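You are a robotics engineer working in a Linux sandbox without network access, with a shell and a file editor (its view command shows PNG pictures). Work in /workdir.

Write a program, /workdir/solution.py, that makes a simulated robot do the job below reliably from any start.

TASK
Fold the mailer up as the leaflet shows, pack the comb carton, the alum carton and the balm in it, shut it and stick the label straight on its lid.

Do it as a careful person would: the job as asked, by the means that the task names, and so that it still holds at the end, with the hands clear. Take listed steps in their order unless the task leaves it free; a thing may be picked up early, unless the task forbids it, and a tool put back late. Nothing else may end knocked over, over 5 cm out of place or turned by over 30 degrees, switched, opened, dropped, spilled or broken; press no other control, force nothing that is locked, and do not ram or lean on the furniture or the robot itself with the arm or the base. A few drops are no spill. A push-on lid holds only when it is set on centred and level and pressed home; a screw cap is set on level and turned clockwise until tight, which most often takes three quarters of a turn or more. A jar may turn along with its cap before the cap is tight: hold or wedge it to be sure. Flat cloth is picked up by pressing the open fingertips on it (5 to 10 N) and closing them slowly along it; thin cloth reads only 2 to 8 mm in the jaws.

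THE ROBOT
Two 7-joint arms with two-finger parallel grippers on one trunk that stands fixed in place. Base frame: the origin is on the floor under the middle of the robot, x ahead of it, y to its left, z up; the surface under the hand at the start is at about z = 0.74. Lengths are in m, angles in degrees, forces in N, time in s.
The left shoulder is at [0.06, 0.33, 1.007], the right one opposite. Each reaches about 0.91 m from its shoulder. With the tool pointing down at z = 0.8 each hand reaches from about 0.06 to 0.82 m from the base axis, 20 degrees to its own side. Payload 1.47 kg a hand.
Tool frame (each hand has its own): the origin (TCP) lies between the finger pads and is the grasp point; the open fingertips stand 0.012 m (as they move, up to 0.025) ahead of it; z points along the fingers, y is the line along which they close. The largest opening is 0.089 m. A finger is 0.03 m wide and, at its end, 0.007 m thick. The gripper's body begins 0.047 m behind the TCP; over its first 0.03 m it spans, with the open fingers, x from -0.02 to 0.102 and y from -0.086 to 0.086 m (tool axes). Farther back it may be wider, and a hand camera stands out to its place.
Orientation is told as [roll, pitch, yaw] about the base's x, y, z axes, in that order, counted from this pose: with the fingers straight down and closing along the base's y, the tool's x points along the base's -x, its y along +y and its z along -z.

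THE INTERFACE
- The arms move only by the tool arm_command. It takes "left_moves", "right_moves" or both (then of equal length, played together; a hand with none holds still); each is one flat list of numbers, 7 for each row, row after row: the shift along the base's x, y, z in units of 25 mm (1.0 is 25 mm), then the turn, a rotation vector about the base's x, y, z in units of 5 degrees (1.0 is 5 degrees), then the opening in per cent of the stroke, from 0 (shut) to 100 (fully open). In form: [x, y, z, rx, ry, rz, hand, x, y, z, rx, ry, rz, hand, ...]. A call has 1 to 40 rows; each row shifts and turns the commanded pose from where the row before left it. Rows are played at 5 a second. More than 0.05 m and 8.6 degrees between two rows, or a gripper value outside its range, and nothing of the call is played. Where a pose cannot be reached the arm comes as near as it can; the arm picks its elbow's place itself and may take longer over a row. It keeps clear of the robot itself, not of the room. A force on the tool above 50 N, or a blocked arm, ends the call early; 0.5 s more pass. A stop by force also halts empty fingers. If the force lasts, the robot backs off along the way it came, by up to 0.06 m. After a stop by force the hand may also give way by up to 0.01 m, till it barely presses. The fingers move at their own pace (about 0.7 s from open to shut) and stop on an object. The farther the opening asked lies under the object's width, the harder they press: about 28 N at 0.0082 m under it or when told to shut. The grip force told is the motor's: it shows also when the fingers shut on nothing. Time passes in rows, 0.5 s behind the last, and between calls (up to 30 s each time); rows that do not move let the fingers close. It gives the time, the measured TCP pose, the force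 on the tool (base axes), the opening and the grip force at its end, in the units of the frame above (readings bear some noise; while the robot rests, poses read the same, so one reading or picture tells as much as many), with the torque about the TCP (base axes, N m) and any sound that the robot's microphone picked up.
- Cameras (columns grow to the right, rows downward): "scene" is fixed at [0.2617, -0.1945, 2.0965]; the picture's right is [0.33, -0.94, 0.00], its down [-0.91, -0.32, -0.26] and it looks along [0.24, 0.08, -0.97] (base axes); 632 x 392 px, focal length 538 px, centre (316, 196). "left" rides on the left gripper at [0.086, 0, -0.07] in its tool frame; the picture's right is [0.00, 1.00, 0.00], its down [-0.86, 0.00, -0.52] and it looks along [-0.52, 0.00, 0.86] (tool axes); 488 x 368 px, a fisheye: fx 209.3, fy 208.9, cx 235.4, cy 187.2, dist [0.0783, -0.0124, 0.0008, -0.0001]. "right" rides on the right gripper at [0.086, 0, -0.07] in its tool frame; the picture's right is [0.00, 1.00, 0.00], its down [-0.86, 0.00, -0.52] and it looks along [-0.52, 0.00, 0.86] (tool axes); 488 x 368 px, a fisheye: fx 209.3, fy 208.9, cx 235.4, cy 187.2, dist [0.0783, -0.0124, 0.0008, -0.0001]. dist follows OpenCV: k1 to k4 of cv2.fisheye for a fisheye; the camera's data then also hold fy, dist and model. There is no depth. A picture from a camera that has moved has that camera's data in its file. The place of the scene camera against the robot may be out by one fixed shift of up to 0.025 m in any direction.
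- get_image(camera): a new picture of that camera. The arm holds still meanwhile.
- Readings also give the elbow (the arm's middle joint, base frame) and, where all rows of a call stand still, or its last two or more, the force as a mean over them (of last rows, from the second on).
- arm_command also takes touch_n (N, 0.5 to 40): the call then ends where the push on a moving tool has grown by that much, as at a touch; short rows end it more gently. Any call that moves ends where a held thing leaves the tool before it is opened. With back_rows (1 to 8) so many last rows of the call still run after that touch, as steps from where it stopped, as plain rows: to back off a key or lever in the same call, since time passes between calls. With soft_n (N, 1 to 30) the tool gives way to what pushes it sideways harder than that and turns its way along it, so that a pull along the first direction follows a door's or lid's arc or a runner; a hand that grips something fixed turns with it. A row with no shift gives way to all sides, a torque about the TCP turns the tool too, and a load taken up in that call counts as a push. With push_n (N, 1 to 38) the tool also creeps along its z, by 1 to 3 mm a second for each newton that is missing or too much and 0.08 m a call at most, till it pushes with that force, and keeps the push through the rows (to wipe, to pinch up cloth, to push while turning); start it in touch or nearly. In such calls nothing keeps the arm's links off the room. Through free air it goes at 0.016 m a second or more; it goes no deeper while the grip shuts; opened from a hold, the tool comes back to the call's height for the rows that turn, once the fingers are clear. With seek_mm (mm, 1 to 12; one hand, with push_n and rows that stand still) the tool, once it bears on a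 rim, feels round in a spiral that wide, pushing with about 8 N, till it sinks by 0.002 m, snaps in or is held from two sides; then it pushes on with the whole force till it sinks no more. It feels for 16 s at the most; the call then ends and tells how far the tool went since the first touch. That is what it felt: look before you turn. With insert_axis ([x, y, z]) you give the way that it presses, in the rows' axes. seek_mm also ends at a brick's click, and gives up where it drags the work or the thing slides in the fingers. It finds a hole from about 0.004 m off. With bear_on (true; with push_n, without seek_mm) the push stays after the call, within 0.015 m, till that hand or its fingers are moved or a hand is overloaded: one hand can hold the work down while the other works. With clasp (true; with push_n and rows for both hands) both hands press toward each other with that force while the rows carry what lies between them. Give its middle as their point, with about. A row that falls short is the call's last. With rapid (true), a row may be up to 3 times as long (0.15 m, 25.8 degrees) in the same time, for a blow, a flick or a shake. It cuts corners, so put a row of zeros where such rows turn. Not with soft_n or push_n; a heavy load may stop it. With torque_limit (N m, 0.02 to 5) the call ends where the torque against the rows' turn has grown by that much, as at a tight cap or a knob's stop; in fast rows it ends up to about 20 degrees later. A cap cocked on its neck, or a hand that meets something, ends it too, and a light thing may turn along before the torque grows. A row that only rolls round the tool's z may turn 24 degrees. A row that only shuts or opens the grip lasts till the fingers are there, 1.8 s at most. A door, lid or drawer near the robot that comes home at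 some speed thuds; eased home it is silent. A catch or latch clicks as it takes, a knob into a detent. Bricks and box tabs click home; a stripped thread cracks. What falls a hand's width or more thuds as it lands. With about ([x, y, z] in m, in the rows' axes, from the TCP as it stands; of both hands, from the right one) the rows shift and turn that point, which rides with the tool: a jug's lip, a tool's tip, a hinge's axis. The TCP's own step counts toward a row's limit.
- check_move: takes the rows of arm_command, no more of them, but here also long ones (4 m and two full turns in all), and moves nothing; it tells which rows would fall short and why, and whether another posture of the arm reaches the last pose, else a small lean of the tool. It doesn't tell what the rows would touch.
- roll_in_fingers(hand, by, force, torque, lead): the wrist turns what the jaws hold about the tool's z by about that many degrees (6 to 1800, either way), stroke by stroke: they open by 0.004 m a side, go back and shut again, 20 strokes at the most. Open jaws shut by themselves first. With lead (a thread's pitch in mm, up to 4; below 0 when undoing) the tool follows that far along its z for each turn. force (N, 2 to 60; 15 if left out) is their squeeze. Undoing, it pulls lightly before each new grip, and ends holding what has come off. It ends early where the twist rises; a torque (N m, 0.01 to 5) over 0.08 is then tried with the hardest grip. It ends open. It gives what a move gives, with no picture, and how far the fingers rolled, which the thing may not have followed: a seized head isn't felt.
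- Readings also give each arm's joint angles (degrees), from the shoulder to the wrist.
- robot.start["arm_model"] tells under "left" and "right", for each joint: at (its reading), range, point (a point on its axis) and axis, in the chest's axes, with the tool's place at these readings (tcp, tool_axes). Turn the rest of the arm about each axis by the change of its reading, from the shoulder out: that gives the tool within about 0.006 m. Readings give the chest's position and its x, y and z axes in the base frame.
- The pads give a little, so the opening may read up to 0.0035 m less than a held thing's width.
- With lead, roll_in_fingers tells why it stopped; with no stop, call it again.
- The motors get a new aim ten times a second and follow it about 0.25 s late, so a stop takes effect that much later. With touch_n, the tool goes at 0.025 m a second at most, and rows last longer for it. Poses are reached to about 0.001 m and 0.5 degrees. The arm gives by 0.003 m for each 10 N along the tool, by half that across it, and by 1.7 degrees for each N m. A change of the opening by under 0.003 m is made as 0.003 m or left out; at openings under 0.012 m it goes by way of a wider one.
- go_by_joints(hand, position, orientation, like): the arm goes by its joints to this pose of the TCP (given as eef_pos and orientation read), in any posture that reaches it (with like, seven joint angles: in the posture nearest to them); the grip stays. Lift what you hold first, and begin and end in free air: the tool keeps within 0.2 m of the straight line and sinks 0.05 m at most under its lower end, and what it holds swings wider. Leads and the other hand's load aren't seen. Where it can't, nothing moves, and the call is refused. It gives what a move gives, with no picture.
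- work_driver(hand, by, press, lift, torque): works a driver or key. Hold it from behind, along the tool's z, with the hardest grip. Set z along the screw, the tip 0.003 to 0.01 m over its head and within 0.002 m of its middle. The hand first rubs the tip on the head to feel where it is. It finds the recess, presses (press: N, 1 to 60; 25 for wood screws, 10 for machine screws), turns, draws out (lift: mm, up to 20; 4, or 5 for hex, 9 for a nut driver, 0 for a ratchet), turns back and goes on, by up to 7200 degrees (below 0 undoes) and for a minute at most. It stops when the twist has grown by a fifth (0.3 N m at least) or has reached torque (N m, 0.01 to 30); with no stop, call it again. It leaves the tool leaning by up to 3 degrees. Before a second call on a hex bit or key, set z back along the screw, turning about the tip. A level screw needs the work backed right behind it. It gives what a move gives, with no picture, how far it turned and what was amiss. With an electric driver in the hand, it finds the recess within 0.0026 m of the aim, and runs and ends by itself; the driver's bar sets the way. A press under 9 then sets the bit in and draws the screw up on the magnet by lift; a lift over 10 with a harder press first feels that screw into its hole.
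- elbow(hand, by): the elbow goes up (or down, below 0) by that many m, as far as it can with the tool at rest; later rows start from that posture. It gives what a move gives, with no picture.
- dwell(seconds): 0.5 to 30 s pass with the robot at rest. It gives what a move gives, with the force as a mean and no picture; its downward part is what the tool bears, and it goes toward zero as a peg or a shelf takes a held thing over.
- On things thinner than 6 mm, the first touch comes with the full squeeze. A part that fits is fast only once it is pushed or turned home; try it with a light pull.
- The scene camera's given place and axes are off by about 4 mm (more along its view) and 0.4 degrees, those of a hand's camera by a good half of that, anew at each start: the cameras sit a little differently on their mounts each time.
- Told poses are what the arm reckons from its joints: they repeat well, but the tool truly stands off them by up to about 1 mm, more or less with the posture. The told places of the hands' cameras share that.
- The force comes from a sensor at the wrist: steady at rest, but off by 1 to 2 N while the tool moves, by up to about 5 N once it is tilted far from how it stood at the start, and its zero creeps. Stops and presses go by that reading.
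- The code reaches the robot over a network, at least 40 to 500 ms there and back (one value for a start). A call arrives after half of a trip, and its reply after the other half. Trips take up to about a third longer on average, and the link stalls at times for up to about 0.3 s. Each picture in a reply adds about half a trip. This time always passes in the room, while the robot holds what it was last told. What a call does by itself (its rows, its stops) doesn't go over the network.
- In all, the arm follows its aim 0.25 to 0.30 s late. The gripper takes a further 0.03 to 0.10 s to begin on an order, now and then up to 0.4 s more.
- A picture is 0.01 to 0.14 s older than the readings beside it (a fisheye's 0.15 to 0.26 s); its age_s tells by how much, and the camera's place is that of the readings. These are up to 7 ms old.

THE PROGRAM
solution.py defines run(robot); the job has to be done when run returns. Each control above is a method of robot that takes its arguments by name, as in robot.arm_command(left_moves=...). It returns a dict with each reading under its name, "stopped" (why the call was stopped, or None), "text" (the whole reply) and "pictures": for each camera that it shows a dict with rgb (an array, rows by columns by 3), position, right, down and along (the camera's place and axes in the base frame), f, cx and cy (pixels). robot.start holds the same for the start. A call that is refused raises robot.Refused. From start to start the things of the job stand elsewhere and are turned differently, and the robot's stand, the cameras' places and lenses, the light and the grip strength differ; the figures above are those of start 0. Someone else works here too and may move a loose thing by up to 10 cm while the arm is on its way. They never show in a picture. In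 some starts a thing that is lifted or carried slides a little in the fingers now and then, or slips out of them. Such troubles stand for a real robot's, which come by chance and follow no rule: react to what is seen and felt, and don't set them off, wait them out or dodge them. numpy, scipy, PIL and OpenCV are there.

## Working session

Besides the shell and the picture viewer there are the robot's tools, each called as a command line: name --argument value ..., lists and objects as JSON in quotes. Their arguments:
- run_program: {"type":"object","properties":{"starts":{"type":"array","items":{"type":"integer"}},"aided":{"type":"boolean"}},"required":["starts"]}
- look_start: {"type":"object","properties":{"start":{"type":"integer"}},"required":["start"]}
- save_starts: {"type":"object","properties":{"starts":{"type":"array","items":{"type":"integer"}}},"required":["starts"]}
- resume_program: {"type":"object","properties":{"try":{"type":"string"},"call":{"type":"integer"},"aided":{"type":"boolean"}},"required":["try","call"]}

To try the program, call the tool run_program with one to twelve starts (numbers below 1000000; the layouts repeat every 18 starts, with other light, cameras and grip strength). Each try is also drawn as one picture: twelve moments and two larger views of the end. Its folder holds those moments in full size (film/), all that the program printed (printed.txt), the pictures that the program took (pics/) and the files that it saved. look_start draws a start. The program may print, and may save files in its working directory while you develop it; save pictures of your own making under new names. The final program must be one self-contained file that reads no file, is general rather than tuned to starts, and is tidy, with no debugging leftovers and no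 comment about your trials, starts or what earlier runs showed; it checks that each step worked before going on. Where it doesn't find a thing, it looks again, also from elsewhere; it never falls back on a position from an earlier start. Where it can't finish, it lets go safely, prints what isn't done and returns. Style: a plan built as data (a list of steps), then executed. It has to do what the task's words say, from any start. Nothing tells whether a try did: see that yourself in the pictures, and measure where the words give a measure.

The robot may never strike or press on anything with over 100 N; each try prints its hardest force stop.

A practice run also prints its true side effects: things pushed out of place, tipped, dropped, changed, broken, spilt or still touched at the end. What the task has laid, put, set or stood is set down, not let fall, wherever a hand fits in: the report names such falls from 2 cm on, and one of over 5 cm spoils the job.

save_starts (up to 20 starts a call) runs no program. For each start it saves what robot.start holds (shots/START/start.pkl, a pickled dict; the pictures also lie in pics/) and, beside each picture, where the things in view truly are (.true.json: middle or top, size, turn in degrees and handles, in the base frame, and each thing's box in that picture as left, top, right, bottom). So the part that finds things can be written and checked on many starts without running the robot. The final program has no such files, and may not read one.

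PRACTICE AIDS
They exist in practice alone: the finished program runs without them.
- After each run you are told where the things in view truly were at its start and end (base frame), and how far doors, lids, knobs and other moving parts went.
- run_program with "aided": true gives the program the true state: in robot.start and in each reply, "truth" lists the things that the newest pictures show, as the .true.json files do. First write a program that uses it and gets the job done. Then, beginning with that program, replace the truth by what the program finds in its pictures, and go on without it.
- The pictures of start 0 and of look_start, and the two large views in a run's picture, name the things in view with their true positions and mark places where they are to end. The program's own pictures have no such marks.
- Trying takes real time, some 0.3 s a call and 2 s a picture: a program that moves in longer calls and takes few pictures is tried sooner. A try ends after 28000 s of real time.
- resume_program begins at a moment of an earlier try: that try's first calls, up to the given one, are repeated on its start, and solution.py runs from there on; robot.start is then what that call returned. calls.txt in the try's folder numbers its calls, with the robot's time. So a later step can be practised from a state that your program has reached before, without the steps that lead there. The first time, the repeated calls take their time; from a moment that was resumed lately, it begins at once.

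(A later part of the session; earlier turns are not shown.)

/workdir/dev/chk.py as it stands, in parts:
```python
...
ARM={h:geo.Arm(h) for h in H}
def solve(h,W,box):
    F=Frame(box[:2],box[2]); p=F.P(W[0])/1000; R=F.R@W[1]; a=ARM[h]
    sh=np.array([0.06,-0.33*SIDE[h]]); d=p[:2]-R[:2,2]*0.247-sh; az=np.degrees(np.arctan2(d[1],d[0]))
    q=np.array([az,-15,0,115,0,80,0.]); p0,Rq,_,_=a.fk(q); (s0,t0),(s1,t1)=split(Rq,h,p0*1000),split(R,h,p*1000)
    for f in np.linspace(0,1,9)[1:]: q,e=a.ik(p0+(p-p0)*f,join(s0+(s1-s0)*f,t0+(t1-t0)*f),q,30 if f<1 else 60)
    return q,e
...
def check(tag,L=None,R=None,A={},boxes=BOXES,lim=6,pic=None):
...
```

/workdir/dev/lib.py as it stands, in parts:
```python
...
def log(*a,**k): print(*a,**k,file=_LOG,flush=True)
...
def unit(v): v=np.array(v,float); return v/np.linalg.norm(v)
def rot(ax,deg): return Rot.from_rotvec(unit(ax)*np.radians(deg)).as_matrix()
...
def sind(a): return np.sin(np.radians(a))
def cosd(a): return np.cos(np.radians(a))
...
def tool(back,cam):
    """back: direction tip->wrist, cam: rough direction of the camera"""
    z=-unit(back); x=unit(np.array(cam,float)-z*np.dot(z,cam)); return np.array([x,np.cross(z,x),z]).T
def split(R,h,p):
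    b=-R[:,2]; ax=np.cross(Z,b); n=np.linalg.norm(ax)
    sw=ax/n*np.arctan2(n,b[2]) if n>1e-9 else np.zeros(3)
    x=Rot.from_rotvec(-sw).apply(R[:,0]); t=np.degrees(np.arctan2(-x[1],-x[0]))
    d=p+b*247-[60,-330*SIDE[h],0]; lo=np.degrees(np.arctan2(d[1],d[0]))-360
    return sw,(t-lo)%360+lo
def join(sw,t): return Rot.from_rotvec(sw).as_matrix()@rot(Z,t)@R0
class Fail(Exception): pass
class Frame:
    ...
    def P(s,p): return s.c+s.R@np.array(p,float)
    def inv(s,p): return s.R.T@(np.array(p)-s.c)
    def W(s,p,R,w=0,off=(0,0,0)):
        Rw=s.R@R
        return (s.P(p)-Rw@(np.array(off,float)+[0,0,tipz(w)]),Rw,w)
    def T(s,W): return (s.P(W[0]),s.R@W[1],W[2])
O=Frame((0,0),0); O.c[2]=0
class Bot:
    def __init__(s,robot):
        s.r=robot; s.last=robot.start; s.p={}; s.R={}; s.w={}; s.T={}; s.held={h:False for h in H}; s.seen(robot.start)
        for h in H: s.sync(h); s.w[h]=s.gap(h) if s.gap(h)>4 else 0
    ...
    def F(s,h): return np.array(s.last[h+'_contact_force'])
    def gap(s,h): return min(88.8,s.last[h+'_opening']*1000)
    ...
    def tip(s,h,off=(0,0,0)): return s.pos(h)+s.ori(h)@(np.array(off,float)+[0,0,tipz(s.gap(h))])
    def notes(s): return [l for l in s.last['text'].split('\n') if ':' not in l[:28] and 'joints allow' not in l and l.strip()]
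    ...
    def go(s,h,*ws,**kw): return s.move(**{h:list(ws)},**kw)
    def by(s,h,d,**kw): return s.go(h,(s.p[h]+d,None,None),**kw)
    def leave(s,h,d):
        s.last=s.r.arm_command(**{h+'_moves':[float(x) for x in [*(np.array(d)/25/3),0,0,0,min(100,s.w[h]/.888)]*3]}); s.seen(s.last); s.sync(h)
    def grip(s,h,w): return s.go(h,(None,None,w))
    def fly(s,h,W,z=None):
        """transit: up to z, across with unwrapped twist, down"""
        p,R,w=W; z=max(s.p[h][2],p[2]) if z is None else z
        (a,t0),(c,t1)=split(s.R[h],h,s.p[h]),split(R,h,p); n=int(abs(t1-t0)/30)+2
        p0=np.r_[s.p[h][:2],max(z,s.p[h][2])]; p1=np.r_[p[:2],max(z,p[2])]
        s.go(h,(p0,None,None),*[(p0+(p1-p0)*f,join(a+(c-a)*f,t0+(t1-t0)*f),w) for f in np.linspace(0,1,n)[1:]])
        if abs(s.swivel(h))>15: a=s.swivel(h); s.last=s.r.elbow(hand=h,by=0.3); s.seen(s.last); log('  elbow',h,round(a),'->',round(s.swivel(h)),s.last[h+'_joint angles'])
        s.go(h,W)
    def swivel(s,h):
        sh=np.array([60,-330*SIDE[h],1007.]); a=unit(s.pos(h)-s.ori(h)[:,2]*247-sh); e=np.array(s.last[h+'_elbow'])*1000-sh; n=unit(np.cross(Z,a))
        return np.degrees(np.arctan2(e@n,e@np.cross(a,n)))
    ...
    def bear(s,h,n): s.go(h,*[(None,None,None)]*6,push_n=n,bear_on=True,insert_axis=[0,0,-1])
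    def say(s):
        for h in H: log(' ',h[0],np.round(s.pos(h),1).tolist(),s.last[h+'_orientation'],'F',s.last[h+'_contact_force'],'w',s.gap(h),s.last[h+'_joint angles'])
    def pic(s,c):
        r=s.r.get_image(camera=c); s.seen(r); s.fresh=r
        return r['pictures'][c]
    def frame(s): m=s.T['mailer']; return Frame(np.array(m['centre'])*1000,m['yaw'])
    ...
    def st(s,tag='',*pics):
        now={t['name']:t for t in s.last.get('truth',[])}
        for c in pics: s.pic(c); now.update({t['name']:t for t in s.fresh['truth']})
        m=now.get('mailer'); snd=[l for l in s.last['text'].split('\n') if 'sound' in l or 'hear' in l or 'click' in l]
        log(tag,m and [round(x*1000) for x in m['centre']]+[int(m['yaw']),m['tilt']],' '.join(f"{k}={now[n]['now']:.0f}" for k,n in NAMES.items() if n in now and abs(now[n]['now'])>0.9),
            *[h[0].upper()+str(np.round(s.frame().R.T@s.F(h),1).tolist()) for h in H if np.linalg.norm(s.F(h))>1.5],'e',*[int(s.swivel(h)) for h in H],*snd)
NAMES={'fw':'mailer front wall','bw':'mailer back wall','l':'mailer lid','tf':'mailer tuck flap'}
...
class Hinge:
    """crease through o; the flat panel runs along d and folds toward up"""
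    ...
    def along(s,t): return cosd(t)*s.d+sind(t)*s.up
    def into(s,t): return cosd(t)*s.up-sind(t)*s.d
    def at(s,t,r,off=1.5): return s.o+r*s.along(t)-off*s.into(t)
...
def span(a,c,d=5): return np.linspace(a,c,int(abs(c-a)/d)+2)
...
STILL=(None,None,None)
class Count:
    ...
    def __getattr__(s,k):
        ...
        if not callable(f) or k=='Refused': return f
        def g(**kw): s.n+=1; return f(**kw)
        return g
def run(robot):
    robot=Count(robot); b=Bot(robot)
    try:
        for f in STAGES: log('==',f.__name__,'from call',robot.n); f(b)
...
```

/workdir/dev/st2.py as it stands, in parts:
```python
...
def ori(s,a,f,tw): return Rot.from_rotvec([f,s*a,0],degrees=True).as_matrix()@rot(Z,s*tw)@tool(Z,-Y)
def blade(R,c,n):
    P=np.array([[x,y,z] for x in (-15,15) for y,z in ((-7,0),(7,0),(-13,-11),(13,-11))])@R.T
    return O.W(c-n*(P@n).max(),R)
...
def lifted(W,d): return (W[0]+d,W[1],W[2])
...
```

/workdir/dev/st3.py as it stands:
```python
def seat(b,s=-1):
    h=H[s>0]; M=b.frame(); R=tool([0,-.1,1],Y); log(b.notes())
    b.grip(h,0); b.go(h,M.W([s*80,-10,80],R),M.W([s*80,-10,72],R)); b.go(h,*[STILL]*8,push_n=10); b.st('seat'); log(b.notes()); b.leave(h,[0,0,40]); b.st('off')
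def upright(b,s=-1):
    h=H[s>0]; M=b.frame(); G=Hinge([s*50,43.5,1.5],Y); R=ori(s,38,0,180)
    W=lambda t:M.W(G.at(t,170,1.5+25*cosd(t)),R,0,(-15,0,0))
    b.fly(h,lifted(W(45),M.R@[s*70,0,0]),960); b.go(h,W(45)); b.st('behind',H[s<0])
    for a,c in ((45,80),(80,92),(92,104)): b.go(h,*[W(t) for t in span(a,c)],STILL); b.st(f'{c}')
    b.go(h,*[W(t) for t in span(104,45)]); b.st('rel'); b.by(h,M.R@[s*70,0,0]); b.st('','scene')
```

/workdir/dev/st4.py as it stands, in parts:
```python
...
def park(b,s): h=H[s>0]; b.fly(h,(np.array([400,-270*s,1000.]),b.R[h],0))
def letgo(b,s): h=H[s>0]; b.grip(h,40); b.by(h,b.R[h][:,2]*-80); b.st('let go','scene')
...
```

```bash
cd /workdir/dev; python - <<'E'
s=open('lib.py').read()
s=s.replace("        def g(**kw): s.n+=1; return f(**kw)\n","""        def g(**kw):
            s.n+=1; r=f(**kw)
            if r.get('heard'): log('   heard',r['heard'],'at',s.n)
            return r
""").replace("snd=[l for l in s.last['text'].split('\\n') if 'sound' in l or 'hear' in l or 'click' in l]","snd=[]")
s=s.replace("log(tag,m and [round(x*1000) for x in m['centre']]+[int(m['yaw']),m['tilt']],' '.join(f\"{k}={now[n]['now']:.0f}\" for k,n in NAMES.items() if n in now and abs(now[n]['now'])>0.9),",
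"ch={k:round(now[n]['now']) for k,n in NAMES.items() if n in now}; ch={k:v for k,v in ch.items() if abs(v-s.shown.get(k,0))>1}; s.shown.update(ch)\n        log(tag,m and ','.join(str(v) for v in [round(x*1000) for x in m['centre']]+[int(m['yaw']),m['tilt']]),' '.join(f'{k}={v}' for k,v in ch.items()),")
s=s.replace("s.T={}; s.held","s.T={}; s.shown={}; s.held").replace(",'e',*[int(s.swivel(h)) for h in H],*snd)",",*[f'e{h[0]}{s.swivel(h):.0f}' for h in H if abs(s.swivel(h))>20])").replace("np.linalg.norm(s.F(h))>1.5]","np.linalg.norm(s.F(h))>2.5]").replace("str(np.round(s.frame().R.T@s.F(h),1).tolist())","str(np.round(s.frame().R.T@s.F(h)).astype(int).tolist()).replace(' ','')")
open('lib.py','w').write(s)
s=open('st3.py').read()
s=s.replace("((45,80),(80,92),(92,104))","((45,80),(80,96))").replace("span(104,45)","span(96,45)").replace("; log(b.notes())","")
open('st3.py','w').write(s)
E
cat > st5.py <<'E'
def pick(b,name,width,camdir):
    h='left'; b.pic('scene'); t=b.T[name]; c=np.array(t['centre'])*1000
    d=rot(Z,t['yaw'])@X if name!='balm' else unit(camdir)
    if d@camdir<0: d=-d
    R=tool(Z,d); G=Frame(c,0)
    b.fly(h,G.W([0,0,45],R,width+22),900); b.pic(h); b.go(h,G.W([0,0,7],R,width+22)); b.go(h,G.W([0,0,7],R,width+2)); b.grip(h,width-9); b.held[h]=True
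    log('picked',name,b.gap(h),b.last['left_gripper_force'])
def put(b,name,width,p,R):
    h='left'; M=b.frame(); W=lambda dz,w=width:M.W([p[0],p[1],p[2]+dz],R,w)[:2]+(None,)
    b.fly(h,W(85-p[2])[:2]+(b.w[h],),850); b.st('above',h); b.go(h,W(10)); b.go(h,W(1),step=5); b.st('down'); b.held[h]=False
    b.grip(h,width+5); b.st('open'); b.go(h,W(95-p[2])); b.st('out',h)
    t=b.T[name]; log(name,np.round(b.frame().inv(np.array(t['centre'])*1000)),t['yaw']-b.frame().yaw,t['tilt'])
def pack(b):
    h='left'; RF=tool([0,-sind(6),cosd(6)],-Y)
    pick(b,'balm',53,np.array([0,1,0.])); put(b,'balm',53,(5,4,10),RF)
    M=b.frame(); b.go(h,M.W([-20,0,60],RF,0)); b.go(h,M.W([-34,0,40],RF,0),M.W([-34,2,11],RF,0),M.W([0,2,11],RF,0),M.W([-8,2,11],RF,0),M.W([-8,0,100],RF,0),step=20); b.st('pushed',h)
    pick(b,'alum carton',36,np.array([0,1,0.])); put(b,'alum carton',36,(-20,4,10),RF)
    pick(b,'comb carton',28,np.array([0,1,0.])); put(b,'comb carton',28,(4,-3,27),tool([0,-sind(10),cosd(10)],-X))
    park(b,-1); b.st('packed','scene')
def up2(b): upright(b,1); letgo(b,-1); park(b,1)
E
cat > s/t.py <<'E'
exec(open('/workdir/dev/chk.py').read())
for f in ('st1','st2','st3','st4','st5'): exec(open(f'/workdir/dev/{f}.py').read())
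A=dict(fw=90,bw=90,lfe=90,rfe=90,lbe=90,rbe=90,low=90,row=90,lwt=90,rwt=90,liw=90,riw=90)
RF=tool([0,-sind(6),cosd(6)],-Y)
check('balm',O.W((5,4,10),RF,58),None,A,lim=10)
check('push',O.W((-34,2,11),RF,0),None,A,lim=10)
check('alum',O.W((-20,4,10),RF,41),None,A,lim=10)
check('comb',O.W((4,-3,27),tool([0,-sind(10),cosd(10)],-X),33),None,A,lim=10)
print(solve('left',O.W((5,4,10),RF,58),(450,0,-90)),solve('left',O.W((5,4,10),RF,58),(450,130,-90)),ARM['left'].lim)
E
./py s/t.py
```

```text
balm: l{table:(8.4,tip+),floor:(5.4,tip+),l:(-1.3,bbox),tf:(-1.4,bbox),rwt:(6.5,link-),riw:(6.7,link-)} | | |
push: l{table:(9.4,tip+),floor:(6.4,tip+),l:(-1.4,bbox),tf:(-1.4,bbox),lfe:(8.2,link+),low:(2.2,link+),lwt:(-0.7,link+),liw:(-0.0,link+)} | | |
alum: l{table:(8.4,tip+),floor:(5.4,tip+),l:(-1.4,bbox),tf:(-1.1,bbox),lfe:(9.9,link+),low:(4.9,link+),lwt:(0.9,link+),liw:(1.2,link+)} | | |
comb: l{fw:(-1.1,link-),l:(-1.3,link+)} | | |
(array([  15.61375865,   26.71158587,   25.92242468,  121.31206675,
        -28.68454219,   32.83330418, -117.32041748]), np.float64(2.3874751746953497e-05)) (array([  14.12972783,   13.89542334,   13.04967468,  139.16073183,
        -15.28400262,   22.62765077, -139.43779938]), np.float64(7.905471996076447e-05)) [[-175.  175.]
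 [-116.  118.]
 [-175.  175.]
 [  -3.  181.]
 [-175.  175.]
 [ -95.  178.]
 [-175.  175.]]
```

```bash
cd /workdir/dev; cat > st5.py <<'E'
def Wtop(s,dz=0): return O.W([s*84.7,-20,68.2+dz],tool([s*sind(22),0,cosd(22)],[s,0,0]),16,(-6,0,0))
def hold(b,s):
    h=H[s>0]; M=b.frame(); b.fly(h,M.T(Wtop(s,10)),900); b.go(h,M.T(Wtop(s,-6)),touch_n=3,step=1); b.bear(h,18); b.st('hold')
def unhold(b,s): h=H[s>0]; b.leave(h,[0,0,15]); b.by(h,b.R[h][:,2]*-70)
def pick(b,name,width,lean):
    h='left'; b.pic('scene'); t=b.T[name]; c=np.array(t['centre'])*1000
    d=rot(Z,t['yaw'])@X if name!='balm' else Y
    if d[1]<0: d=-d
    R=tool(Z*cosd(lean)+d*sind(lean),d); G=Frame(c,0)
    b.fly(h,G.W([0,0,45],R,width+22),900); b.pic(h); b.go(h,G.W([0,0,8],R,width+22)); b.go(h,G.W([0,0,8],R,width+2)); b.grip(h,width-9); b.held[h]=True
    log('picked',name,b.gap(h),b.last['left_gripper_force'])
def put(b,name,width,path,R):
    h='left'; M=b.frame(); W=lambda p:M.W(p,R,width)[:2]+(None,)
    b.fly(h,W(path[0])[:2]+(b.w[h],),850); b.st('above',h); b.go(h,*[W(p) for p in path[1:]],STILL,step=15); b.st('down','scene'); b.held[h]=False
    b.grip(h,width+5); b.st('open'); b.go(h,*[W(p) for p in path[-2::-1]],step=20); b.st('out',h)
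    t=b.T[name]; log(name,np.round(b.frame().inv(np.array(t['centre'])*1000)),t['yaw']-b.frame().yaw,t['tilt'])
RF=tool([0,-sind(15),cosd(15)],-Y)
def pack(b):
    hold(b,1); pick(b,'comb carton',28,0); put(b,'comb carton',28,[(0,-35,90),(0,-6,85),(0,-3,60),(0,-3,23)],tool(Z,-X)); unhold(b,1); park(b,1)
    pick(b,'alum carton',36,15); put(b,'alum carton',36,[(-27,-15,90),(-27,1,80),(-27,1,28)],RF)
    pick(b,'balm',53,15); put(b,'balm',53,[(27,-15,90),(27,1,80),(27,1,28)],RF)
    park(b,-1); b.st('packed','scene')
def up2(b): upright(b,1); letgo(b,-1)
E
cat > s/t.py <<'E'
exec(open('/workdir/dev/chk.py').read())
for f in ('st1','st2','st3','st4','st5'): exec(open(f'/workdir/dev/{f}.py').read())
A=dict(fw=90,bw=90,lfe=90,rfe=90,lbe=90,rbe=90,low=90,row=90,lwt=90,rwt=90,liw=90,riw=90)
check('comb',O.W((0,-3,23),tool(Z,-X),33),Wtop(1),A,lim=8)
check('comb',O.W((0,-3,23),tool(Z,-X),33),Wtop(1),{**A,'bw':78},lim=8)
check('balm',O.W((27,1,28),RF,58),None,A,lim=10)
check('alum',O.W((-27,1,28),RF,41),None,A,lim=10)
check('hold',Wtop(-1),None,{**A,'llw':92},lim=10)
E
./py s/t.py; ./mk 203 up2,pack
```

```text
comb: l{fw:(3.1,link-),bw:(7.8,link+),l:(-1.5,body),tf:(-1.5,body)} r{fw:(7.2,tip+),rfe:(4.3,tip+),rlw:(3.2,link-),row:(2.0,tip+),rwt:(0.9,tip+),riw:(4.2,tip+)} gap((26.2),bbox,bbox) | a67 | a67 | a67
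comb: l{fw:(3.1,link-),l:(-1.3,link+)} r{fw:(7.2,tip+),rfe:(4.3,tip+),row:(2.0,tip+),rwt:(0.9,tip+),riw:(4.2,tip+)} gap((26.2),bbox,bbox) | a67 | a67 | a67
balm: l{rfe:(8.5,link-),rbe:(9.5,pad-),row:(7.6,link-),rwt:(2.9,link-),riw:(3.1,link-)} | | |
alum: l{lwt:(7.4,link+),liw:(7.9,link+)} | | |
hold: l{fw:(7.2,tip-),lfe:(4.3,tip-),low:(2.0,tip+),lwt:(0.9,tip+),liw:(4.2,tip+)} | | |
```

resume_program --try "033_start17" --call 203 --aided true

```text
start 17: the program ran to its end; ended at 468 s after 69 calls; force stops 0; side effects: balm tin on the floor; order box left dust is still touched; balm tin was dropped, not set down; alum carton was dropped, not set down; picture: runs/034_start17/film.png
truly, at the start (base frame, m): mailer middle [0.523, 0.006, 0.741], turned -84.0 degrees; comb carton middle [0.725, 0.213, 0.748], turned 43.0 degrees; mailer inside top [0.527, 0.006, 0.743], turned -84.0 degrees; alum carton middle [0.626, 0.296, 0.748], turned 26.0 degrees; balm middle [0.421, 0.208, 0.748], turned -79.0 degrees; label middle [0.534, -0.373, 0.815], turned -97.0 degrees; mailer left inner wall middle [0.505, 0.192, 0.741], turned to -0.0 degrees (shut 90.0, open 0.0); mailer left wall top middle [0.508, 0.157, 0.741], turned to -0.0 degrees (shut 90.0, open 0.0); mailer left outer wall middle [0.512, 0.121, 0.741], turned to -0.0 degrees (shut 90.0, open 0.0); mailer left front ear middle [0.44, 0.097, 0.741], turned to -0.0 degrees (shut 90.0, open 0.0); mailer left back ear middle [0.587, 0.112, 0.741], turned to 0.0 degrees (shut 90.0, open 0.0); mailer right front ear middle [0.459, -0.1, 0.741], turned to -0.0 degrees (shut 90.0, open 0.0); mailer front wall middle [0.448, -0.002, 0.741], turned to 0.0 degrees (shut 90.0, open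 0.0); mailer left lid wing middle [0.662, 0.116, 0.741], turned to 0.0 degrees (shut 90.0, open 0.0); mailer right outer wall middle [0.535, -0.109, 0.741], turned to -0.0 degrees (shut 90.0, open 0.0); mailer right wall top middle [0.539, -0.145, 0.741], turned to -0.0 degrees (shut 90.0, open 0.0)
truly, at the end (base frame, m): mailer middle [0.245, -0.059, 0.664], turned 0.0 degrees; comb carton middle [0.46, 0.004, 0.748], turned 92.0 degrees; alum carton middle [0.145, 0.09, 0.054], turned 112.0 degrees; balm middle [0.305, 0.035, 0.008], turned -115.0 degrees; label middle [0.534, -0.373, 0.815], turned -97.0 degrees; mailer tuck flap middle [0.248, -0.194, 0.78], turned to 0.3 degrees (shut 90.0, open 0.0); mailer right lid wing middle [0.343, -0.127, 0.751], turned to -8.7 degrees (shut 90.0, open 0.0); label feeder middle [0.594, -0.38, 0.777], turned -97.0 degrees; mailer lid middle [0.248, -0.129, 0.752], turned to 8.6 degrees (shut 90.0, open 0.0); mailer right wall top middle [0.326, -0.114, 0.696], turned to 87.0 degrees (shut 90.0, open 0.0); mailer left lid wing middle [0.153, -0.127, 0.755], turned to -1.6 degrees (shut 90.0, open 0.0); mailer right outer wall middle [0.329, -0.087, 0.679], turned to 89.6 degrees (shut 90.0, open 0.0); mailer back wall middle [0.247, -0.063, 0.718], turned to 90.3 degrees (shut 90.0, open 0.0); mailer front wall middle [0.244, -0.109, 0.644], turned to 90.2 degrees (shut 90.0, open 0.0); mailer left outer wall middle [0.162, -0.086, 0.684], turned to 89.6 degrees (shut 90.0, open 0.0)
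truly, parts that move: mailer left inner wall turns from 90 (shut) to 0 (open) degrees: -0 at the start, -0 to 108.7 on the way, 94.7 at the end; mailer left wall top turns from 90 (shut) to 0 (open) degrees: -0 at the start, -0.6 to 99 on the way, 84.6 at the end; mailer left outer wall turns from 90 (shut) to 0 (open) degrees: -0 at the start, -0 to 90.4 on the way, 89.6 at the end; mailer left front ear turns from 90 (shut) to 0 (open) degrees: -0 at the start, -13.1 to 163.1 on the way, 89.3 at the end; mailer left back ear turns from 90 (shut) to 0 (open) degrees: 0 at the start, -1.1 to 152.4 on the way, 89.3 at the end; mailer right front ear turns from 90 (shut) to 0 (open) degrees: -0 at the start, -13.1 to 167.3 on the way, 89.3 at the end; mailer front wall turns from 90 (shut) to 0 (open) degrees: 0 at the start, 0 to 90.8 on the way, 90.2 at the end; mailer left lid wing turns from 90 (shut) to 0 (open) degrees: 0 at the start, -1.6 to 0.4 on the way, -1.6 at the end
```

```bash
cd /workdir; dev/last 1 200
```

```text
/workdir/runs/034_start17
== up2 from call 203
behind 462,2,742,-88,0 fw=90 bw=59 lfe=89 lbe=89 low=90 lwt=84 liw=95 rfe=89 L[0,-1,4]
80 462,2,742,-88,0 bw=79 L[0,-1,5]
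96 462,2,742,-88,1 bw=91 l=7 L[0,-1,4] R[2,2,1]
rel 462,2,742,-88,0 l=1 riw=93 L[0,-1,5]
 462,2,742,-88,0 rwt=86 L[-1,-1,5]
let go 461,2,741,-88,0 
== pack from call 215
hold 462,3,741,-88,0 rbe=90 row=90 R[2,-5,17]
  elbow left -19 -> -9 [16.2, 46.7, -10.9, 60.7, 8.1, 73.2, 49.4]
picked comb carton 27.599999999999998 21.7
above 245,-37,679,3,74 l=8 rlw=-9
down 245,-56,665,2,58 
open 245,-56,665,2,58 
out 245,-56,664,2,58 
comb carton [217.  52.   8.] 90.0 0
picked alum carton 36.0 18.2
above 245,-57,664,2,58 
down 245,-57,664,2,58 
   heard thud at 252
open 245,-74,658,1,47 llw=-2
out 244,-60,663,1,56 
alum carton [ -96.  152. -686.] 111.0 0
picked balm 52.1 20.7
above 244,-59,664,0,58 
down 244,-59,664,0,58 
   heard thud at 267
open 246,-35,683,0,78 
out 246,-56,666,0,60 
balm [  59.   91. -732.] -115.0 180
packed 245,-59,664,0,58 
== end at call 272
```

```bash
cd /workdir/dev; python - <<'E'
s=open('st5.py').read()
s=s.replace("    b.fly(h,G.W([0,0,45],R,width+22),900)","    M=b.frame(); b.go(h,(M.P([M.inv(b.p[h])[0],-50,160]),None,None),(M.P([-270,-50,160]),None,None)); b.fly(h,(M.P([-270,M.inv(c)[1]/2,120]),R,width+22))\n    b.fly(h,G.W([0,0,45],R,width+22),850)")
s=s.replace("    b.fly(h,W(path[0])[:2]+(b.w[h],),850);","    b.by(h,[0,0,35]); q=M.inv(b.p[h]); b.go(h,(M.P([min(q[0],-260),q[1],q[2]]),None,None)); b.fly(h,(M.P([-260,-40,110]),M.R@R,b.w[h])); b.go(h,W(path[0]));")
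s=s.replace("b.fly(h,M.T(Wtop(s,10)),900)","b.fly(h,M.T(lifted(Wtop(s,10),[s*30,-20,40])),1010); b.go(h,M.T(Wtop(s,10)))")
open('st5.py','w').write(s)
s=open('lib.py').read()
s=s.replace("        m=now.get('mailer');","        m=now.get('mailer')\n        if m and m['centre'][2]<0.73: log('box fell'); raise Fail()\n        pass;")
open('lib.py','w').write(s)
E
./mk 215 pack
```

```text
(no output)
```

resume_program --try "034_start17" --call 215 --aided true

```text
start 17: the program ran to its end; ended at 509 s after 80 calls; force stops 0; side effects: none; picture: runs/035_start17/film.png
truly, at the start (base frame, m): mailer middle [0.523, 0.006, 0.741], turned -84.0 degrees; comb carton middle [0.725, 0.213, 0.748], turned 43.0 degrees; mailer inside top [0.527, 0.006, 0.743], turned -84.0 degrees; alum carton middle [0.626, 0.296, 0.748], turned 26.0 degrees; balm middle [0.421, 0.208, 0.748], turned -79.0 degrees; label middle [0.534, -0.373, 0.815], turned -97.0 degrees; mailer left inner wall middle [0.505, 0.192, 0.741], turned to -0.0 degrees (shut 90.0, open 0.0); mailer left wall top middle [0.508, 0.157, 0.741], turned to -0.0 degrees (shut 90.0, open 0.0); mailer left outer wall middle [0.512, 0.121, 0.741], turned to -0.0 degrees (shut 90.0, open 0.0); mailer left front ear middle [0.44, 0.097, 0.741], turned to -0.0 degrees (shut 90.0, open 0.0); mailer left back ear middle [0.587, 0.112, 0.741], turned to 0.0 degrees (shut 90.0, open 0.0); mailer right front ear middle [0.459, -0.1, 0.741], turned to -0.0 degrees (shut 90.0, open 0.0); mailer front wall middle [0.448, -0.002, 0.741], turned to 0.0 degrees (shut 90.0, open 0.0); mailer left lid wing middle [0.662, 0.116, 0.741], turned to 0.0 degrees (shut 90.0, open 0.0); mailer right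 outer wall middle [0.535, -0.109, 0.741], turned to -0.0 degrees (shut 90.0, open 0.0); mailer right wall top middle [0.539, -0.145, 0.741], turned to -0.0 degrees (shut 90.0, open 0.0)
truly, at the end (base frame, m): mailer middle [0.47, 0.005, 0.741], turned -92.0 degrees; comb carton middle [0.459, 0.005, 0.751], turned 90.0 degrees; mailer inside top [0.474, 0.005, 0.743], turned -92.0 degrees; alum carton middle [0.472, 0.034, 0.766], turned 178.0 degrees; balm middle [0.469, -0.022, 0.766], turned 7.0 degrees; label middle [0.534, -0.373, 0.815], turned -97.0 degrees; mailer right lid wing middle [0.511, -0.092, 0.847], turned to -0.3 degrees (shut 90.0, open 0.0); mailer left lid wing middle [0.519, 0.099, 0.847], turned to 0.4 degrees (shut 90.0, open 0.0); mailer left wall top middle [0.473, 0.086, 0.807], turned to 84.6 degrees (shut 90.0, open 0.0); mailer right wall top middle [0.466, -0.075, 0.807], turned to 87.1 degrees (shut 90.0, open 0.0); mailer left outer wall middle [0.473, 0.089, 0.774], turned to 89.6 degrees (shut 90.0, open 0.0); mailer right outer wall middle [0.466, -0.078, 0.774], turned to 89.6 degrees (shut 90.0, open 0.0); mailer left inner wall middle [0.473, 0.082, 0.776], turned to 94.7 degrees (shut 90.0, open 0.0); mailer tuck flap middle [0.518, 0.003, 0.919], turned to 0.3 degrees (shut 90.0, open 0.0); mailer right inner wall middle [0.466, -0.071, 0.775], turned to 92.3 degrees (shut 90.0, open 0.0); label feeder middle [0.594, -0.38, 0.777], turned -97.0 degrees
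truly, parts that move: mailer left inner wall turns from 90 (shut) to 0 (open) degrees: -0 at the start, -0 to 95 on the way, 94.7 at the end; mailer left wall top turns from 90 (shut) to 0 (open) degrees: -0 at the start, -0 to 84.6 on the way, 84.6 at the end; mailer left outer wall turns from 90 (shut) to 0 (open) degrees: -0 at the start, -0 to 89.6 on the way, 89.6 at the end; mailer left front ear turns from 90 (shut) to 0 (open) degrees: -0 at the start, -0 to -0 on the way, -0 at the end; mailer left back ear turns from 90 (shut) to 0 (open) degrees: 0 at the start, 0 to 89.4 on the way, 89.3 at the end; mailer right front ear turns from 90 (shut) to 0 (open) degrees: -0 at the start, -0 to 89.8 on the way, 89.3 at the end; mailer front wall turns from 90 (shut) to 0 (open) degrees: 0 at the start, 0 to 90.8 on the way, 89.3 at the end; mailer left lid wing turns from 90 (shut) to 0 (open) degrees: 0 at the start, 0 to 0.4 on the way, 0.4 at the end
```

```bash
cd /workdir; dev/last 1 200
```

```text
/workdir/runs/035_start17
== pack from call 215
hold 462,2,741,-88,0 low=90 lwt=84 liw=95 rbe=90 row=90 rwt=86 riw=93 R[4,-5,17]
  elbow left -26 -> -22 [24.8, 51.3, -25.4, 64.0, 20.9, 69.0, 43.5]
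picked comb carton 27.599999999999998 21.5
above 464,3,741,-88,0 fw=90 bw=91 R[2,-3,17]
down 469,5,741,-91,0 bw=85 L[1,-3,2] R[1,0,16]
open 470,5,742,-91,0  R[1,1,17]
out 471,5,741,-92,0 bw=89 rfe=90 R[2,1,17]
comb carton [  1. -11.  11.] 183.0 0
  elbow left -17 -> -11 [29.0, 21.1, -29.3, 102.2, 17.4, 73.8, 19.1]
  elbow left -17 -> -10 [12.0, 38.0, -15.7, 82.3, 16.2, 75.3, 18.3]
picked alum carton 36.0 19.2
above 470,5,741,-92,0 lbe=89
down 470,5,741,-92,0 
open 470,5,741,-92,0 
out 470,5,741,-92,0 
alum carton [-25.   1.  26.] 270.0 0
picked balm 52.1 21.1
above 470,5,741,-92,0 
down 470,5,741,-92,0 
open 470,5,741,-92,0 
out 470,5,741,-92,0 
balm [27. -0. 26.] 99.0 0
packed 470,5,741,-92,0 
== end at call 295
```

```bash
cd /workdir/dev; cat > st6.py <<'E'
def Wflap(s,t,w=0,u=54):
    G=Hinge([s*u,43.5,150.1],Z,-Y); return O.W(G.at(t,40,0),tool([s,0,0],G.along(t)),w)
def flap(b,s=-1):
    h=H[s>0]; M=b.frame(); W=lambda *a:M.T(Wflap(s,*a))
    b.fly(h,(M.P([s*200,0,230]),M.R@tool([s*.5,0,.86],[-s,0,0]),40),1000); b.go(h,W(0,40,150)); b.say(); b.go(h,W(0,40)); b.grip(h,0); b.st(f'grip {b.gap(h)}')
    for a,c in ((0,45),(45,90),(90,128)): b.go(h,*[W(t) for t in span(a,c,8)],STILL); b.st(f'{c}')
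    b.go(h,*[W(t) for t in span(128,70,8)]); b.grip(h,40); b.st('open'); b.go(h,W(70,40,150)); b.st('out','scene')
    b.go(h,(M.P([s*200,0,230]),M.R@tool([s*.5,0,.86],[-s,0,0]),0))
def Wwing(s,t):
    R=ori(s,38,0,-90); G=Hinge([s*72.2,43.5,106],s*X,-Y); y=np.sign(R[1,1])
    if t<=60: return blade(R,G.at(t,38)+[0,0,-4],G.into(t))
    p=G.at(t,np.interp(t,[60,110,150],[40,36,30]),1.5); k=np.interp(t,[60,100],[7,0])
    w=max(0,np.interp(t,[150,180],[48,45])-p[1]-k)
    return O.W(p,R,w,(15,-y*(w/2+k),0))
def wing(b,s):
    h=H[s>0]; M=b.frame(); W=lambda t:M.T(Wwing(s,t)); p=lifted(W(-20),M.R@[0,8,0])
    b.fly(h,lifted(p,M.R@[s*70,0,30]),1000); b.go(h,p); b.st('behind')
    for A in (span(-20,60,10),[61],span(61,110,8),span(110,150,8),span(150,175,8)): b.go(h,*[W(t) for t in A],STILL); b.st(f'{A[-1]} w{b.gap(h):.0f}')
    b.grip(h,0); b.st(f'pinch {b.gap(h)}')
    b.go(h,*[W(t) for t in span(170,66,12)]); b.by(h,M.R@[s*70,0,30]); b.st('rel',h)
def wings(b):
    hold(b,1); flap(b); wing(b,-1); unhold(b,1); b.st('','scene'); hold(b,-1); wing(b,1)
E
cat > s/t.py <<'E'
exec(open('/workdir/dev/chk.py').read())
for f in ('st1','st2','st3','st4','st5','st6'): exec(open(f'/workdir/dev/{f}.py').read())
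A=dict(fw=90,bw=90,lfe=90,rfe=90,lbe=90,rbe=90,low=90,row=90,lwt=90,rwt=90,liw=90,riw=90)
B=[(460,0,-90),(450,130,-85)]
for t in (0,60,110,128): check(f'flap{t}',Wflap(-1,t,3),None,{**A,'tf':t},B,lim=8); print(np.round(solve('left',Wflap(-1,t,3),B[0])[0]))
for t in (-20,0,30,60,61,80,100,130,150,175): W=Wwing(-1,t); check(f'wing{t} w{W[2]:.0f}',W,None,{**A,'tf':66,'llw':max(t,0)},B,lim=8)
E
./py s/t.py
```

```text
flap0: l{tf:(-0.0,tip-)} | |
[   8.   24.   -8.  126.   92.   93. -150.]
flap60: l{tf:(-0.0,tip-)} | lIK146 lj7 | lIK157 lj7
[  17.   24.  -17.  132.   94.   95. -173.]
flap110: l{tf:(-0.0,tip+),llw:(2.5,body)} | llow78 | llow78
[ -2.  28.   2. 131.  90.  89.  91.]
flap128: l{tf:(-0.0,tip+),llw:(-1.4,body)} | llow67 | llow67
[ -1.  31.   2. 129.  90.  89.  72.]
wing-20 w0: l{} | |
wing0 w0: l{llw:(-0.0,pad+)} | |
wing30 w0: l{llw:(-0.0,pad+)} | |
wing60 w0: l{llw:(-0.0,tip+)} | |
wing61 w32: l{llw:(-0.1,tip+)} | |
wing80 w39: l{llw:(-0.6,tip+)} | |
wing100 w41: l{l:(3.0,tip-),llw:(-0.0,tip+)} | |
wing130 w31: l{l:(3.1,pad-),llw:(0.1,tip+)} | |
wing150 w21: l{l:(3.1,pad-),llw:(0.1,tip+)} | |
wing175 w6: l{l:(0.4,pad-),llw:(-0.1,tip+)} | |
```

```bash
cd /workdir/dev; sed -i 's/tool(\[s,0,0\],G.along(t))/tool([s,0,0],-G.along(t))/; s/tool(\[s\*.5,0,.86\],\[-s,0,0\])/tool([s*.5,0,.86],[s,0,0])/g' st6.py; ./py s/t.py | head -8; ./mk 295 wings
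```

```text
flap0: l{tf:(-0.0,tip+)} | |
[  1.  24.  -1. 126.  91.  90.  30.]
flap60: l{tf:(-0.0,tip+)} | |
[  6.  23.  -5. 132.  92.  91. -35.]
flap110: l{tf:(-0.0,pad-),llw:(2.5,body)} | llow78 | llow78
[  7.  28.  -7. 131.  92.  93. -89.]
flap128: l{tf:(-0.0,tip-),llw:(-1.4,body)} | llow67 | llow67
[   7.   31.   -6.  129.   92.   93. -108.]
```

resume_program --try "035_start17" --call 295 --aided true

```text
start 17: the program ran to its end; ended at 633 s after 52 calls; force stops 0; side effects: order box left side is still touched; order box left roll is still touched; picture: runs/036_start17/film.png
truly, at the start (base frame, m): mailer middle [0.523, 0.006, 0.741], turned -84.0 degrees; comb carton middle [0.725, 0.213, 0.748], turned 43.0 degrees; mailer inside top [0.527, 0.006, 0.743], turned -84.0 degrees; alum carton middle [0.626, 0.296, 0.748], turned 26.0 degrees; balm middle [0.421, 0.208, 0.748], turned -79.0 degrees; label middle [0.534, -0.373, 0.815], turned -97.0 degrees; mailer left inner wall middle [0.505, 0.192, 0.741], turned to -0.0 degrees (shut 90.0, open 0.0); mailer left wall top middle [0.508, 0.157, 0.741], turned to -0.0 degrees (shut 90.0, open 0.0); mailer left outer wall middle [0.512, 0.121, 0.741], turned to -0.0 degrees (shut 90.0, open 0.0); mailer left front ear middle [0.44, 0.097, 0.741], turned to -0.0 degrees (shut 90.0, open 0.0); mailer left back ear middle [0.587, 0.112, 0.741], turned to 0.0 degrees (shut 90.0, open 0.0); mailer right front ear middle [0.459, -0.1, 0.741], turned to -0.0 degrees (shut 90.0, open 0.0); mailer front wall middle [0.448, -0.002, 0.741], turned to 0.0 degrees (shut 90.0, open 0.0); mailer left lid wing middle [0.662, 0.116, 0.741], turned to 0.0 degrees (shut 90.0, open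 0.0); mailer right outer wall middle [0.535, -0.109, 0.741], turned to -0.0 degrees (shut 90.0, open 0.0); mailer right wall top middle [0.539, -0.145, 0.741], turned to -0.0 degrees (shut 90.0, open 0.0)
truly, at the end (base frame, m): mailer middle [0.467, 0.005, 0.741], turned -93.0 degrees; comb carton middle [0.456, 0.004, 0.751], turned 89.0 degrees; alum carton middle [0.47, 0.033, 0.766], turned 177.0 degrees; balm middle [0.466, -0.022, 0.766], turned 6.0 degrees; label middle [0.534, -0.373, 0.815], turned -97.0 degrees; mailer left wall top middle [0.472, 0.084, 0.807], turned to 85.2 degrees (shut 90.0, open 0.0); mailer left outer wall middle [0.472, 0.088, 0.774], turned to 90.4 degrees (shut 90.0, open 0.0); mailer left lid wing middle [0.494, 0.071, 0.848], turned to 101.5 degrees (shut 90.0, open 0.0); mailer left inner wall middle [0.472, 0.081, 0.775], turned to 94.2 degrees (shut 90.0, open 0.0); mailer front wall middle [0.423, 0.008, 0.774], turned to 89.6 degrees (shut 90.0, open 0.0); mailer lid middle [0.513, 0.002, 0.848], turned to -1.1 degrees (shut 90.0, open 0.0); mailer right lid wing middle [0.486, -0.063, 0.848], turned to 101.8 degrees (shut 90.0, open 0.0); mailer back wall middle [0.511, 0.002, 0.774], turned to 89.2 degrees (shut 90.0, open 0.0); mailer tuck flap middle [0.488, 0.004, 0.903], turned to 65.2 degrees (shut 90.0, open 0.0); mailer right wall top middle [0.462, -0.075, 0.807], turned to 87.2 degrees (shut 90.0, open 0.0); mailer right outer wall middle [0.462, -0.078, 0.774], turned to 89.6 degrees (shut 90.0, open 0.0)
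truly, parts that move: mailer left inner wall turns from 90 (shut) to 0 (open) degrees: -0 at the start, -0 to 94.9 on the way, 94.2 at the end; mailer left wall top turns from 90 (shut) to 0 (open) degrees: -0 at the start, -0 to 85.2 on the way, 85.2 at the end; mailer left outer wall turns from 90 (shut) to 0 (open) degrees: -0 at the start, -0 to 90.4 on the way, 90.4 at the end; mailer left front ear turns from 90 (shut) to 0 (open) degrees: -0 at the start, -0 to 90 on the way, 90 at the end; mailer left back ear turns from 90 (shut) to 0 (open) degrees: 0 at the start, 0 to 0 on the way, 0 at the end; mailer right front ear turns from 90 (shut) to 0 (open) degrees: -0 at the start, -0 to 90 on the way, 89.8 at the end; mailer front wall turns from 90 (shut) to 0 (open) degrees: 0 at the start, 0 to 90.4 on the way, 89.6 at the end; mailer left lid wing turns from 90 (shut) to 0 (open) degrees: 0 at the start, -14.9 to 172 on the way, 101.5 at the end
```

```bash
cd /workdir; dev/last 1 200
```

```text
/workdir/runs/036_start17
== wings from call 295
hold 470,5,741,-92,0 fw=89 bw=89 lwt=85 rfe=90 row=90 rwt=87 riw=92 R[3,-4,17]
  l [518.0, 179.4, 929.6] [-23.3, -89.8, -68.6] F [-2.3, -1.1, 0.4] w 40.0 [-30.0, 29.7, 19.2, 119.1, 72.2, 90.3, 33.9]
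  r [448.9, -93.9, 826.9] [-0.1, -22.6, 88.5] F [-3.5, -2.3, 16.9] w 16.7 [23.6, 6.3, 2.5, 138.3, 40.7, 30.8, 83.1]
grip 2.8 470,6,741,-92,0 l=2 rlw=-2 L[1,-2,0] R[3,-4,19]
45 471,6,741,-92,0 tf=43 L[4,-4,1] R[3,-4,18]
90 471,6,741,-92,0 tf=88 liw=95 L[4,-3,1] R[2,-3,18]
128 471,6,741,-92,0 tf=126 llw=-15 L[2,-4,0] R[2,-3,18]
open 471,6,741,-92,0 tf=66 llw=-2 L[1,-2,0] R[2,-2,18]
out 471,6,741,-92,0  L[1,-2,0] R[2,-2,17]
behind 472,6,741,-92,0 low=90 R[1,-2,19]
60.0 w0 468,8,742,-90,0 llw=46 rlw=-4 R[2,-2,18]
61 w32 468,8,741,-89,0 llw=50 R[2,-2,18]
110.0 w40 467,8,742,-89,0 llw=118 rlw=-2 R[3,-2,18]
150.0 w21 468,8,742,-89,0 l=-2 llw=158 R[2,-1,18]
175.0 w8 470,8,742,-90,0 llw=172 L[-2,-3,0] R[3,-1,17]
pinch 7.7 470,8,742,-90,0  R[2,-1,18]
rel 470,8,741,-90,0 llw=102 R[3,-1,18]
 470,8,741,-91,0 
  elbow left -21 -> -2 [9.5, -16.5, 6.8, 129.9, 25.9, 63.0, 93.8]
hold 470,7,741,-91,0  L[-2,-1,15]
behind 470,7,741,-91,0  L[-2,-2,18] R[2,1,1]
60.0 w0 467,6,742,-93,1 l=5 rlw=46 L[-3,-2,18] R[4,2,1]
61 w32 467,6,741,-93,0 rlw=50 L[-1,-3,18] R[4,2,2]
110.0 w38 466,5,741,-94,0 l=2 rlw=118 L[-1,-3,18] R[3,1,2]
150.0 w20 466,5,742,-94,0 l=-2 rlw=156 L[-1,-2,18] R[3,0,0]
175.0 w8 467,5,741,-93,0 rlw=172 L[-1,-2,18]
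pinch 7.7 467,5,741,-93,0  L[-1,-2,18]
rel 467,5,741,-93,0 lfe=90 rlw=102 L[-1,-2,18]
== end at call 347
```

```bash
cd /workdir/dev; cat >> st6.py <<'E'
def Wtuck(s,lam,phi,a=36):
    L=Hinge([s*10,43.5,66.6],Z,-Y); F=Hinge(L.at(lam,83.5,0),L.along(lam),L.into(lam)); A=F.at(phi,a)
    th=np.interp(lam,[30,52],[0,14]); R=tool([0,-sind(th),cosd(th)],[s,0,0]); d=np.array([0,cosd(th),sind(th)]); n=L.into(lam)
    w=((L.at(lam,0)-A)@n)/(d@n)+np.interp(phi,[90,115],[4,0]); return O.W(A+d*w/2,R,w)
def Wshut(s,lam,r):
    L=Hinge([s*10,43.5,66.6],Z,-Y); th=np.interp(lam,[52,75],[14,0]); R=tool([0,-sind(th),cosd(th)],[s,0,0]); w=66
    return O.W(L.at(lam,r)-np.array([0,cosd(th),sind(th)])*w/2,R,w)
def tuck(b,s=1):
    h=H[s>0]; M=b.frame(); W=lambda *a:M.T(Wtuck(s,*a))
    b.fly(h,lifted(W(0,60),[0,0,25]),1010); b.go(h,*[W(0,p) for p in span(60,105)],STILL); b.st('105')
    b.go(h,*[W(0,p) for p in span(105,118)],STILL); b.st('118')
    for a,c in ((0,20),(20,40),(40,46),(46,52)): b.go(h,*[W(t,118) for t in span(a,c,3)],STILL); b.st(f'{c}')
    W=lambda t:M.T(Wshut(s,t,42))
    for a,c in ((52,53),(53,70),(70,82),(82,90)): b.go(h,*[W(t) for t in span(a,c,3)],STILL); b.st(f'{c}')
    b.by(h,[0,0,25],step=5); b.st('up'); b.go(h,M.W([0,-25,90],tool(Z,[s,0,0]),0)); b.go(h,M.W([0,-25,72],tool(Z,[s,0,0]),0),step=5); b.go(h,*[STILL]*8,push_n=10); b.st(f'pressed {np.round(M.inv(b.tip(h)),1)}')
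    b.leave(h,[0,0,40]); b.st('off'); unhold(b,-s); b.last=b.r.dwell(seconds=5); b.st('end',h,'scene')
E
cat > s/t.py <<'E'
exec(open('/workdir/dev/chk.py').read())
for f in ('st1','st2','st3','st4','st5','st6'): exec(open(f'/workdir/dev/{f}.py').read())
A=dict(fw=90,bw=90,lfe=90,rfe=90,lbe=90,rbe=90,low=90,row=90,lwt=90,rwt=90,liw=90,riw=90,llw=95,rlw=95)
B=[(460,0,-90),(450,130,-85)]
for l,p in ((0,66),(0,90),(0,118),(25,118),(45,118),(52,118)): W=Wtuck(1,l,p); check(f'{l},{p} w{W[2]:.0f} {np.round(W[0])}',Wtop(-1),W,{**A,'l':l,'tf':p},B,lim=3)
for l,p in ((52,108),(70,102),(90,90)): W=Wshut(1,l,42); check(f'{l},{p} {np.round(W[0])}',Wtop(-1),W,{**A,'l':l,'tf':p},B,lim=3)
E
./py s/t.py | sed 's/l{[^}]*}//'; ./mk 347 tuck
```

```text
0,66 w38 [ 10.  30. 190.]:  r{tf:(-1.4,tip+)} gap((70.3),bbox,bbox) | a107 | a106
0,90 w42 [ 10.  28. 175.]:  r{tf:(0.1,tip+)} gap((60.2),bbox,bbox) | a105 | a104
0,118 w34 [ 10.  28. 159.]:  r{l:(0.0,pad-),tf:(0.0,tip+)} gap((52.8),bbox,bbox) | a100 | a100
25,118 w38 [ 10.   4. 139.]:  r{l:(0.2,tip-),tf:(0.2,tip+)} gap((40.3),bbox,bbox) | a88 | a88
45,118 w42 [ 10. -11. 119.]:  r{l:(0.1,tip-),tf:(0.1,tip+)} gap((31.8),bbox,bbox) | a81 | a70
52,118 w43 [ 10. -15. 111.]:  r{l:(-0.1,tip-),tf:(-0.1,tip+)} gap((30.1),bbox,bbox) | a81 | a65
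52,108 [ 10. -25. 105.]:  r{l:(-0.0,tip-)} gap((29.8),bbox,bbox) | a82 | a64
70,102 [ 10. -29. 100.]:  r{l:(-0.0,tip-)} gap((29.8),bbox,bbox) | a78 | a70
90,90 [ 10. -32.  88.]:  r{l:(0.0,tip-)} gap((29.9),bbox,bbox) | a77 | a73
```

resume_program --try "036_start17" --call 347 --aided true

```text
start 17: the program ran to its end; ended at 683 s after 24 calls; force stops 0; side effects: order box lid is still touched; picture: runs/037_start17/film.png
truly, at the start (base frame, m): mailer middle [0.523, 0.006, 0.741], turned -84.0 degrees; comb carton middle [0.725, 0.213, 0.748], turned 43.0 degrees; mailer inside top [0.527, 0.006, 0.743], turned -84.0 degrees; alum carton middle [0.626, 0.296, 0.748], turned 26.0 degrees; balm middle [0.421, 0.208, 0.748], turned -79.0 degrees; label middle [0.534, -0.373, 0.815], turned -97.0 degrees; mailer left inner wall middle [0.505, 0.192, 0.741], turned to -0.0 degrees (shut 90.0, open 0.0); mailer left wall top middle [0.508, 0.157, 0.741], turned to -0.0 degrees (shut 90.0, open 0.0); mailer left outer wall middle [0.512, 0.121, 0.741], turned to -0.0 degrees (shut 90.0, open 0.0); mailer left front ear middle [0.44, 0.097, 0.741], turned to -0.0 degrees (shut 90.0, open 0.0); mailer left back ear middle [0.587, 0.112, 0.741], turned to 0.0 degrees (shut 90.0, open 0.0); mailer right front ear middle [0.459, -0.1, 0.741], turned to -0.0 degrees (shut 90.0, open 0.0); mailer front wall middle [0.448, -0.002, 0.741], turned to 0.0 degrees (shut 90.0, open 0.0); mailer left lid wing middle [0.662, 0.116, 0.741], turned to 0.0 degrees (shut 90.0, open 0.0); mailer right outer wall middle [0.535, -0.109, 0.741], turned to -0.0 degrees (shut 90.0, open 0.0); mailer right wall top middle [0.539, -0.145, 0.741], turned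 to -0.0 degrees (shut 90.0, open 0.0)
truly, at the end (base frame, m): mailer middle [0.471, 0.004, 0.741], turned -92.0 degrees; mailer inside top [0.475, 0.004, 0.743], turned -92.0 degrees; alum carton middle [0.472, 0.033, 0.766], turned 179.0 degrees; balm middle [0.469, -0.022, 0.766], turned 7.0 degrees; label middle [0.534, -0.373, 0.815], turned -97.0 degrees; mailer tuck flap middle [0.413, 0.006, 0.834], turned to 50.9 degrees (shut 90.0, open 0.0); mailer lid middle [0.477, 0.004, 0.826], turned to 61.6 degrees (shut 90.0, open 0.0); mailer left lid wing middle [0.469, 0.072, 0.805], turned to 101.3 degrees (shut 90.0, open 0.0); mailer right lid wing middle [0.465, -0.063, 0.805], turned to 101.5 degrees (shut 90.0, open 0.0); mailer front wall middle [0.428, 0.006, 0.774], turned to 90.6 degrees (shut 90.0, open 0.0); mailer left wall top middle [0.473, 0.085, 0.807], turned to 85.6 degrees (shut 90.0, open 0.0); mailer right wall top middle [0.469, -0.076, 0.807], turned to 87.2 degrees (shut 90.0, open 0.0); mailer back wall middle [0.514, 0.003, 0.774], turned to 90.5 degrees (shut 90.0, open 0.0); mailer right inner wall middle [0.469, -0.072, 0.775], turned to 92.2 degrees (shut 90.0, open 0.0); mailer left outer wall middle [0.473, 0.088, 0.774], turned to 89.6 degrees (shut 90.0, open 0.0); mailer right outer wall middle [0.469, -0.079, 0.774], turned to 89.6 degrees (shut 90.0, open 0.0)
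truly, parts that move: mailer left inner wall turns from 90 (shut) to 0 (open) degrees: -0 at the start, -0 to 94.7 on the way, 93.8 at the end; mailer left wall top turns from 90 (shut) to 0 (open) degrees: -0 at the start, -0 to 85.6 on the way, 85.6 at the end; mailer left outer wall turns from 90 (shut) to 0 (open) degrees: -0 at the start, -0 to 90.4 on the way, 89.6 at the end; mailer left front ear turns from 90 (shut) to 0 (open) degrees: -0 at the start, -0 to 90 on the way, 89.3 at the end; mailer left back ear turns from 90 (shut) to 0 (open) degrees: 0 at the start, 0 to 0 on the way, 0 at the end; mailer right front ear turns from 90 (shut) to 0 (open) degrees: -0 at the start, -0 to -0 on the way, -0 at the end; mailer front wall turns from 90 (shut) to 0 (open) degrees: 0 at the start, 0 to 91.2 on the way, 90.6 at the end; mailer left lid wing turns from 90 (shut) to 0 (open) degrees: 0 at the start, -14.9 to 172 on the way, 101.3 at the end
```

```bash
cd /workdir; dev/last 1 200
```

```text
/workdir/runs/037_start17
== tuck from call 347
105 467,5,741,-93,0 fw=90 l=3 tf=100 lfe=90 llw=102 low=90 lwt=85 liw=94 rlw=102 rwt=87 L[-1,-1,17] R[-1,-1,2]
118 467,5,741,-93,0 tf=112 L[-1,-1,17] R[-1,-1,2]
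20 467,5,741,-93,0 l=16 tf=115 L[-1,-1,17] R[0,0,5]
40 467,5,741,-93,0 l=33 L[0,-1,18] R[2,-2,8]
46 467,5,741,-93,0 l=40 L[-1,-1,18] R[2,-3,8]
52 467,5,741,-93,0 l=46 L[0,-1,17] R[1,-2,6]
53 467,5,741,-94,0 tf=97 L[-1,-1,17] R[0,3,2]
  (left the tool)
70 466,5,741,-94,0 l=66 tf=65 L[-1,-1,17] R[2,0,4]
82 466,5,741,-94,0 l=77 L[-1,-1,17] R[1,0,3]
90 466,5,741,-94,0 l=83 tf=60 L[-1,-1,17] R[1,1,6]
up 466,5,741,-94,0 l=56 L[-1,-1,17]
  (left the tool)
pressed [ -0.8 -25.2  71.4] 471,5,741,-92,0 l=87 tf=42 L[-2,1,18] R[1,-4,9]
off 471,5,741,-92,0 l=62 tf=51 L[-2,0,18]
end 471,4,741,-92,0 bw=90 row=90 riw=92
== end at call 371
```

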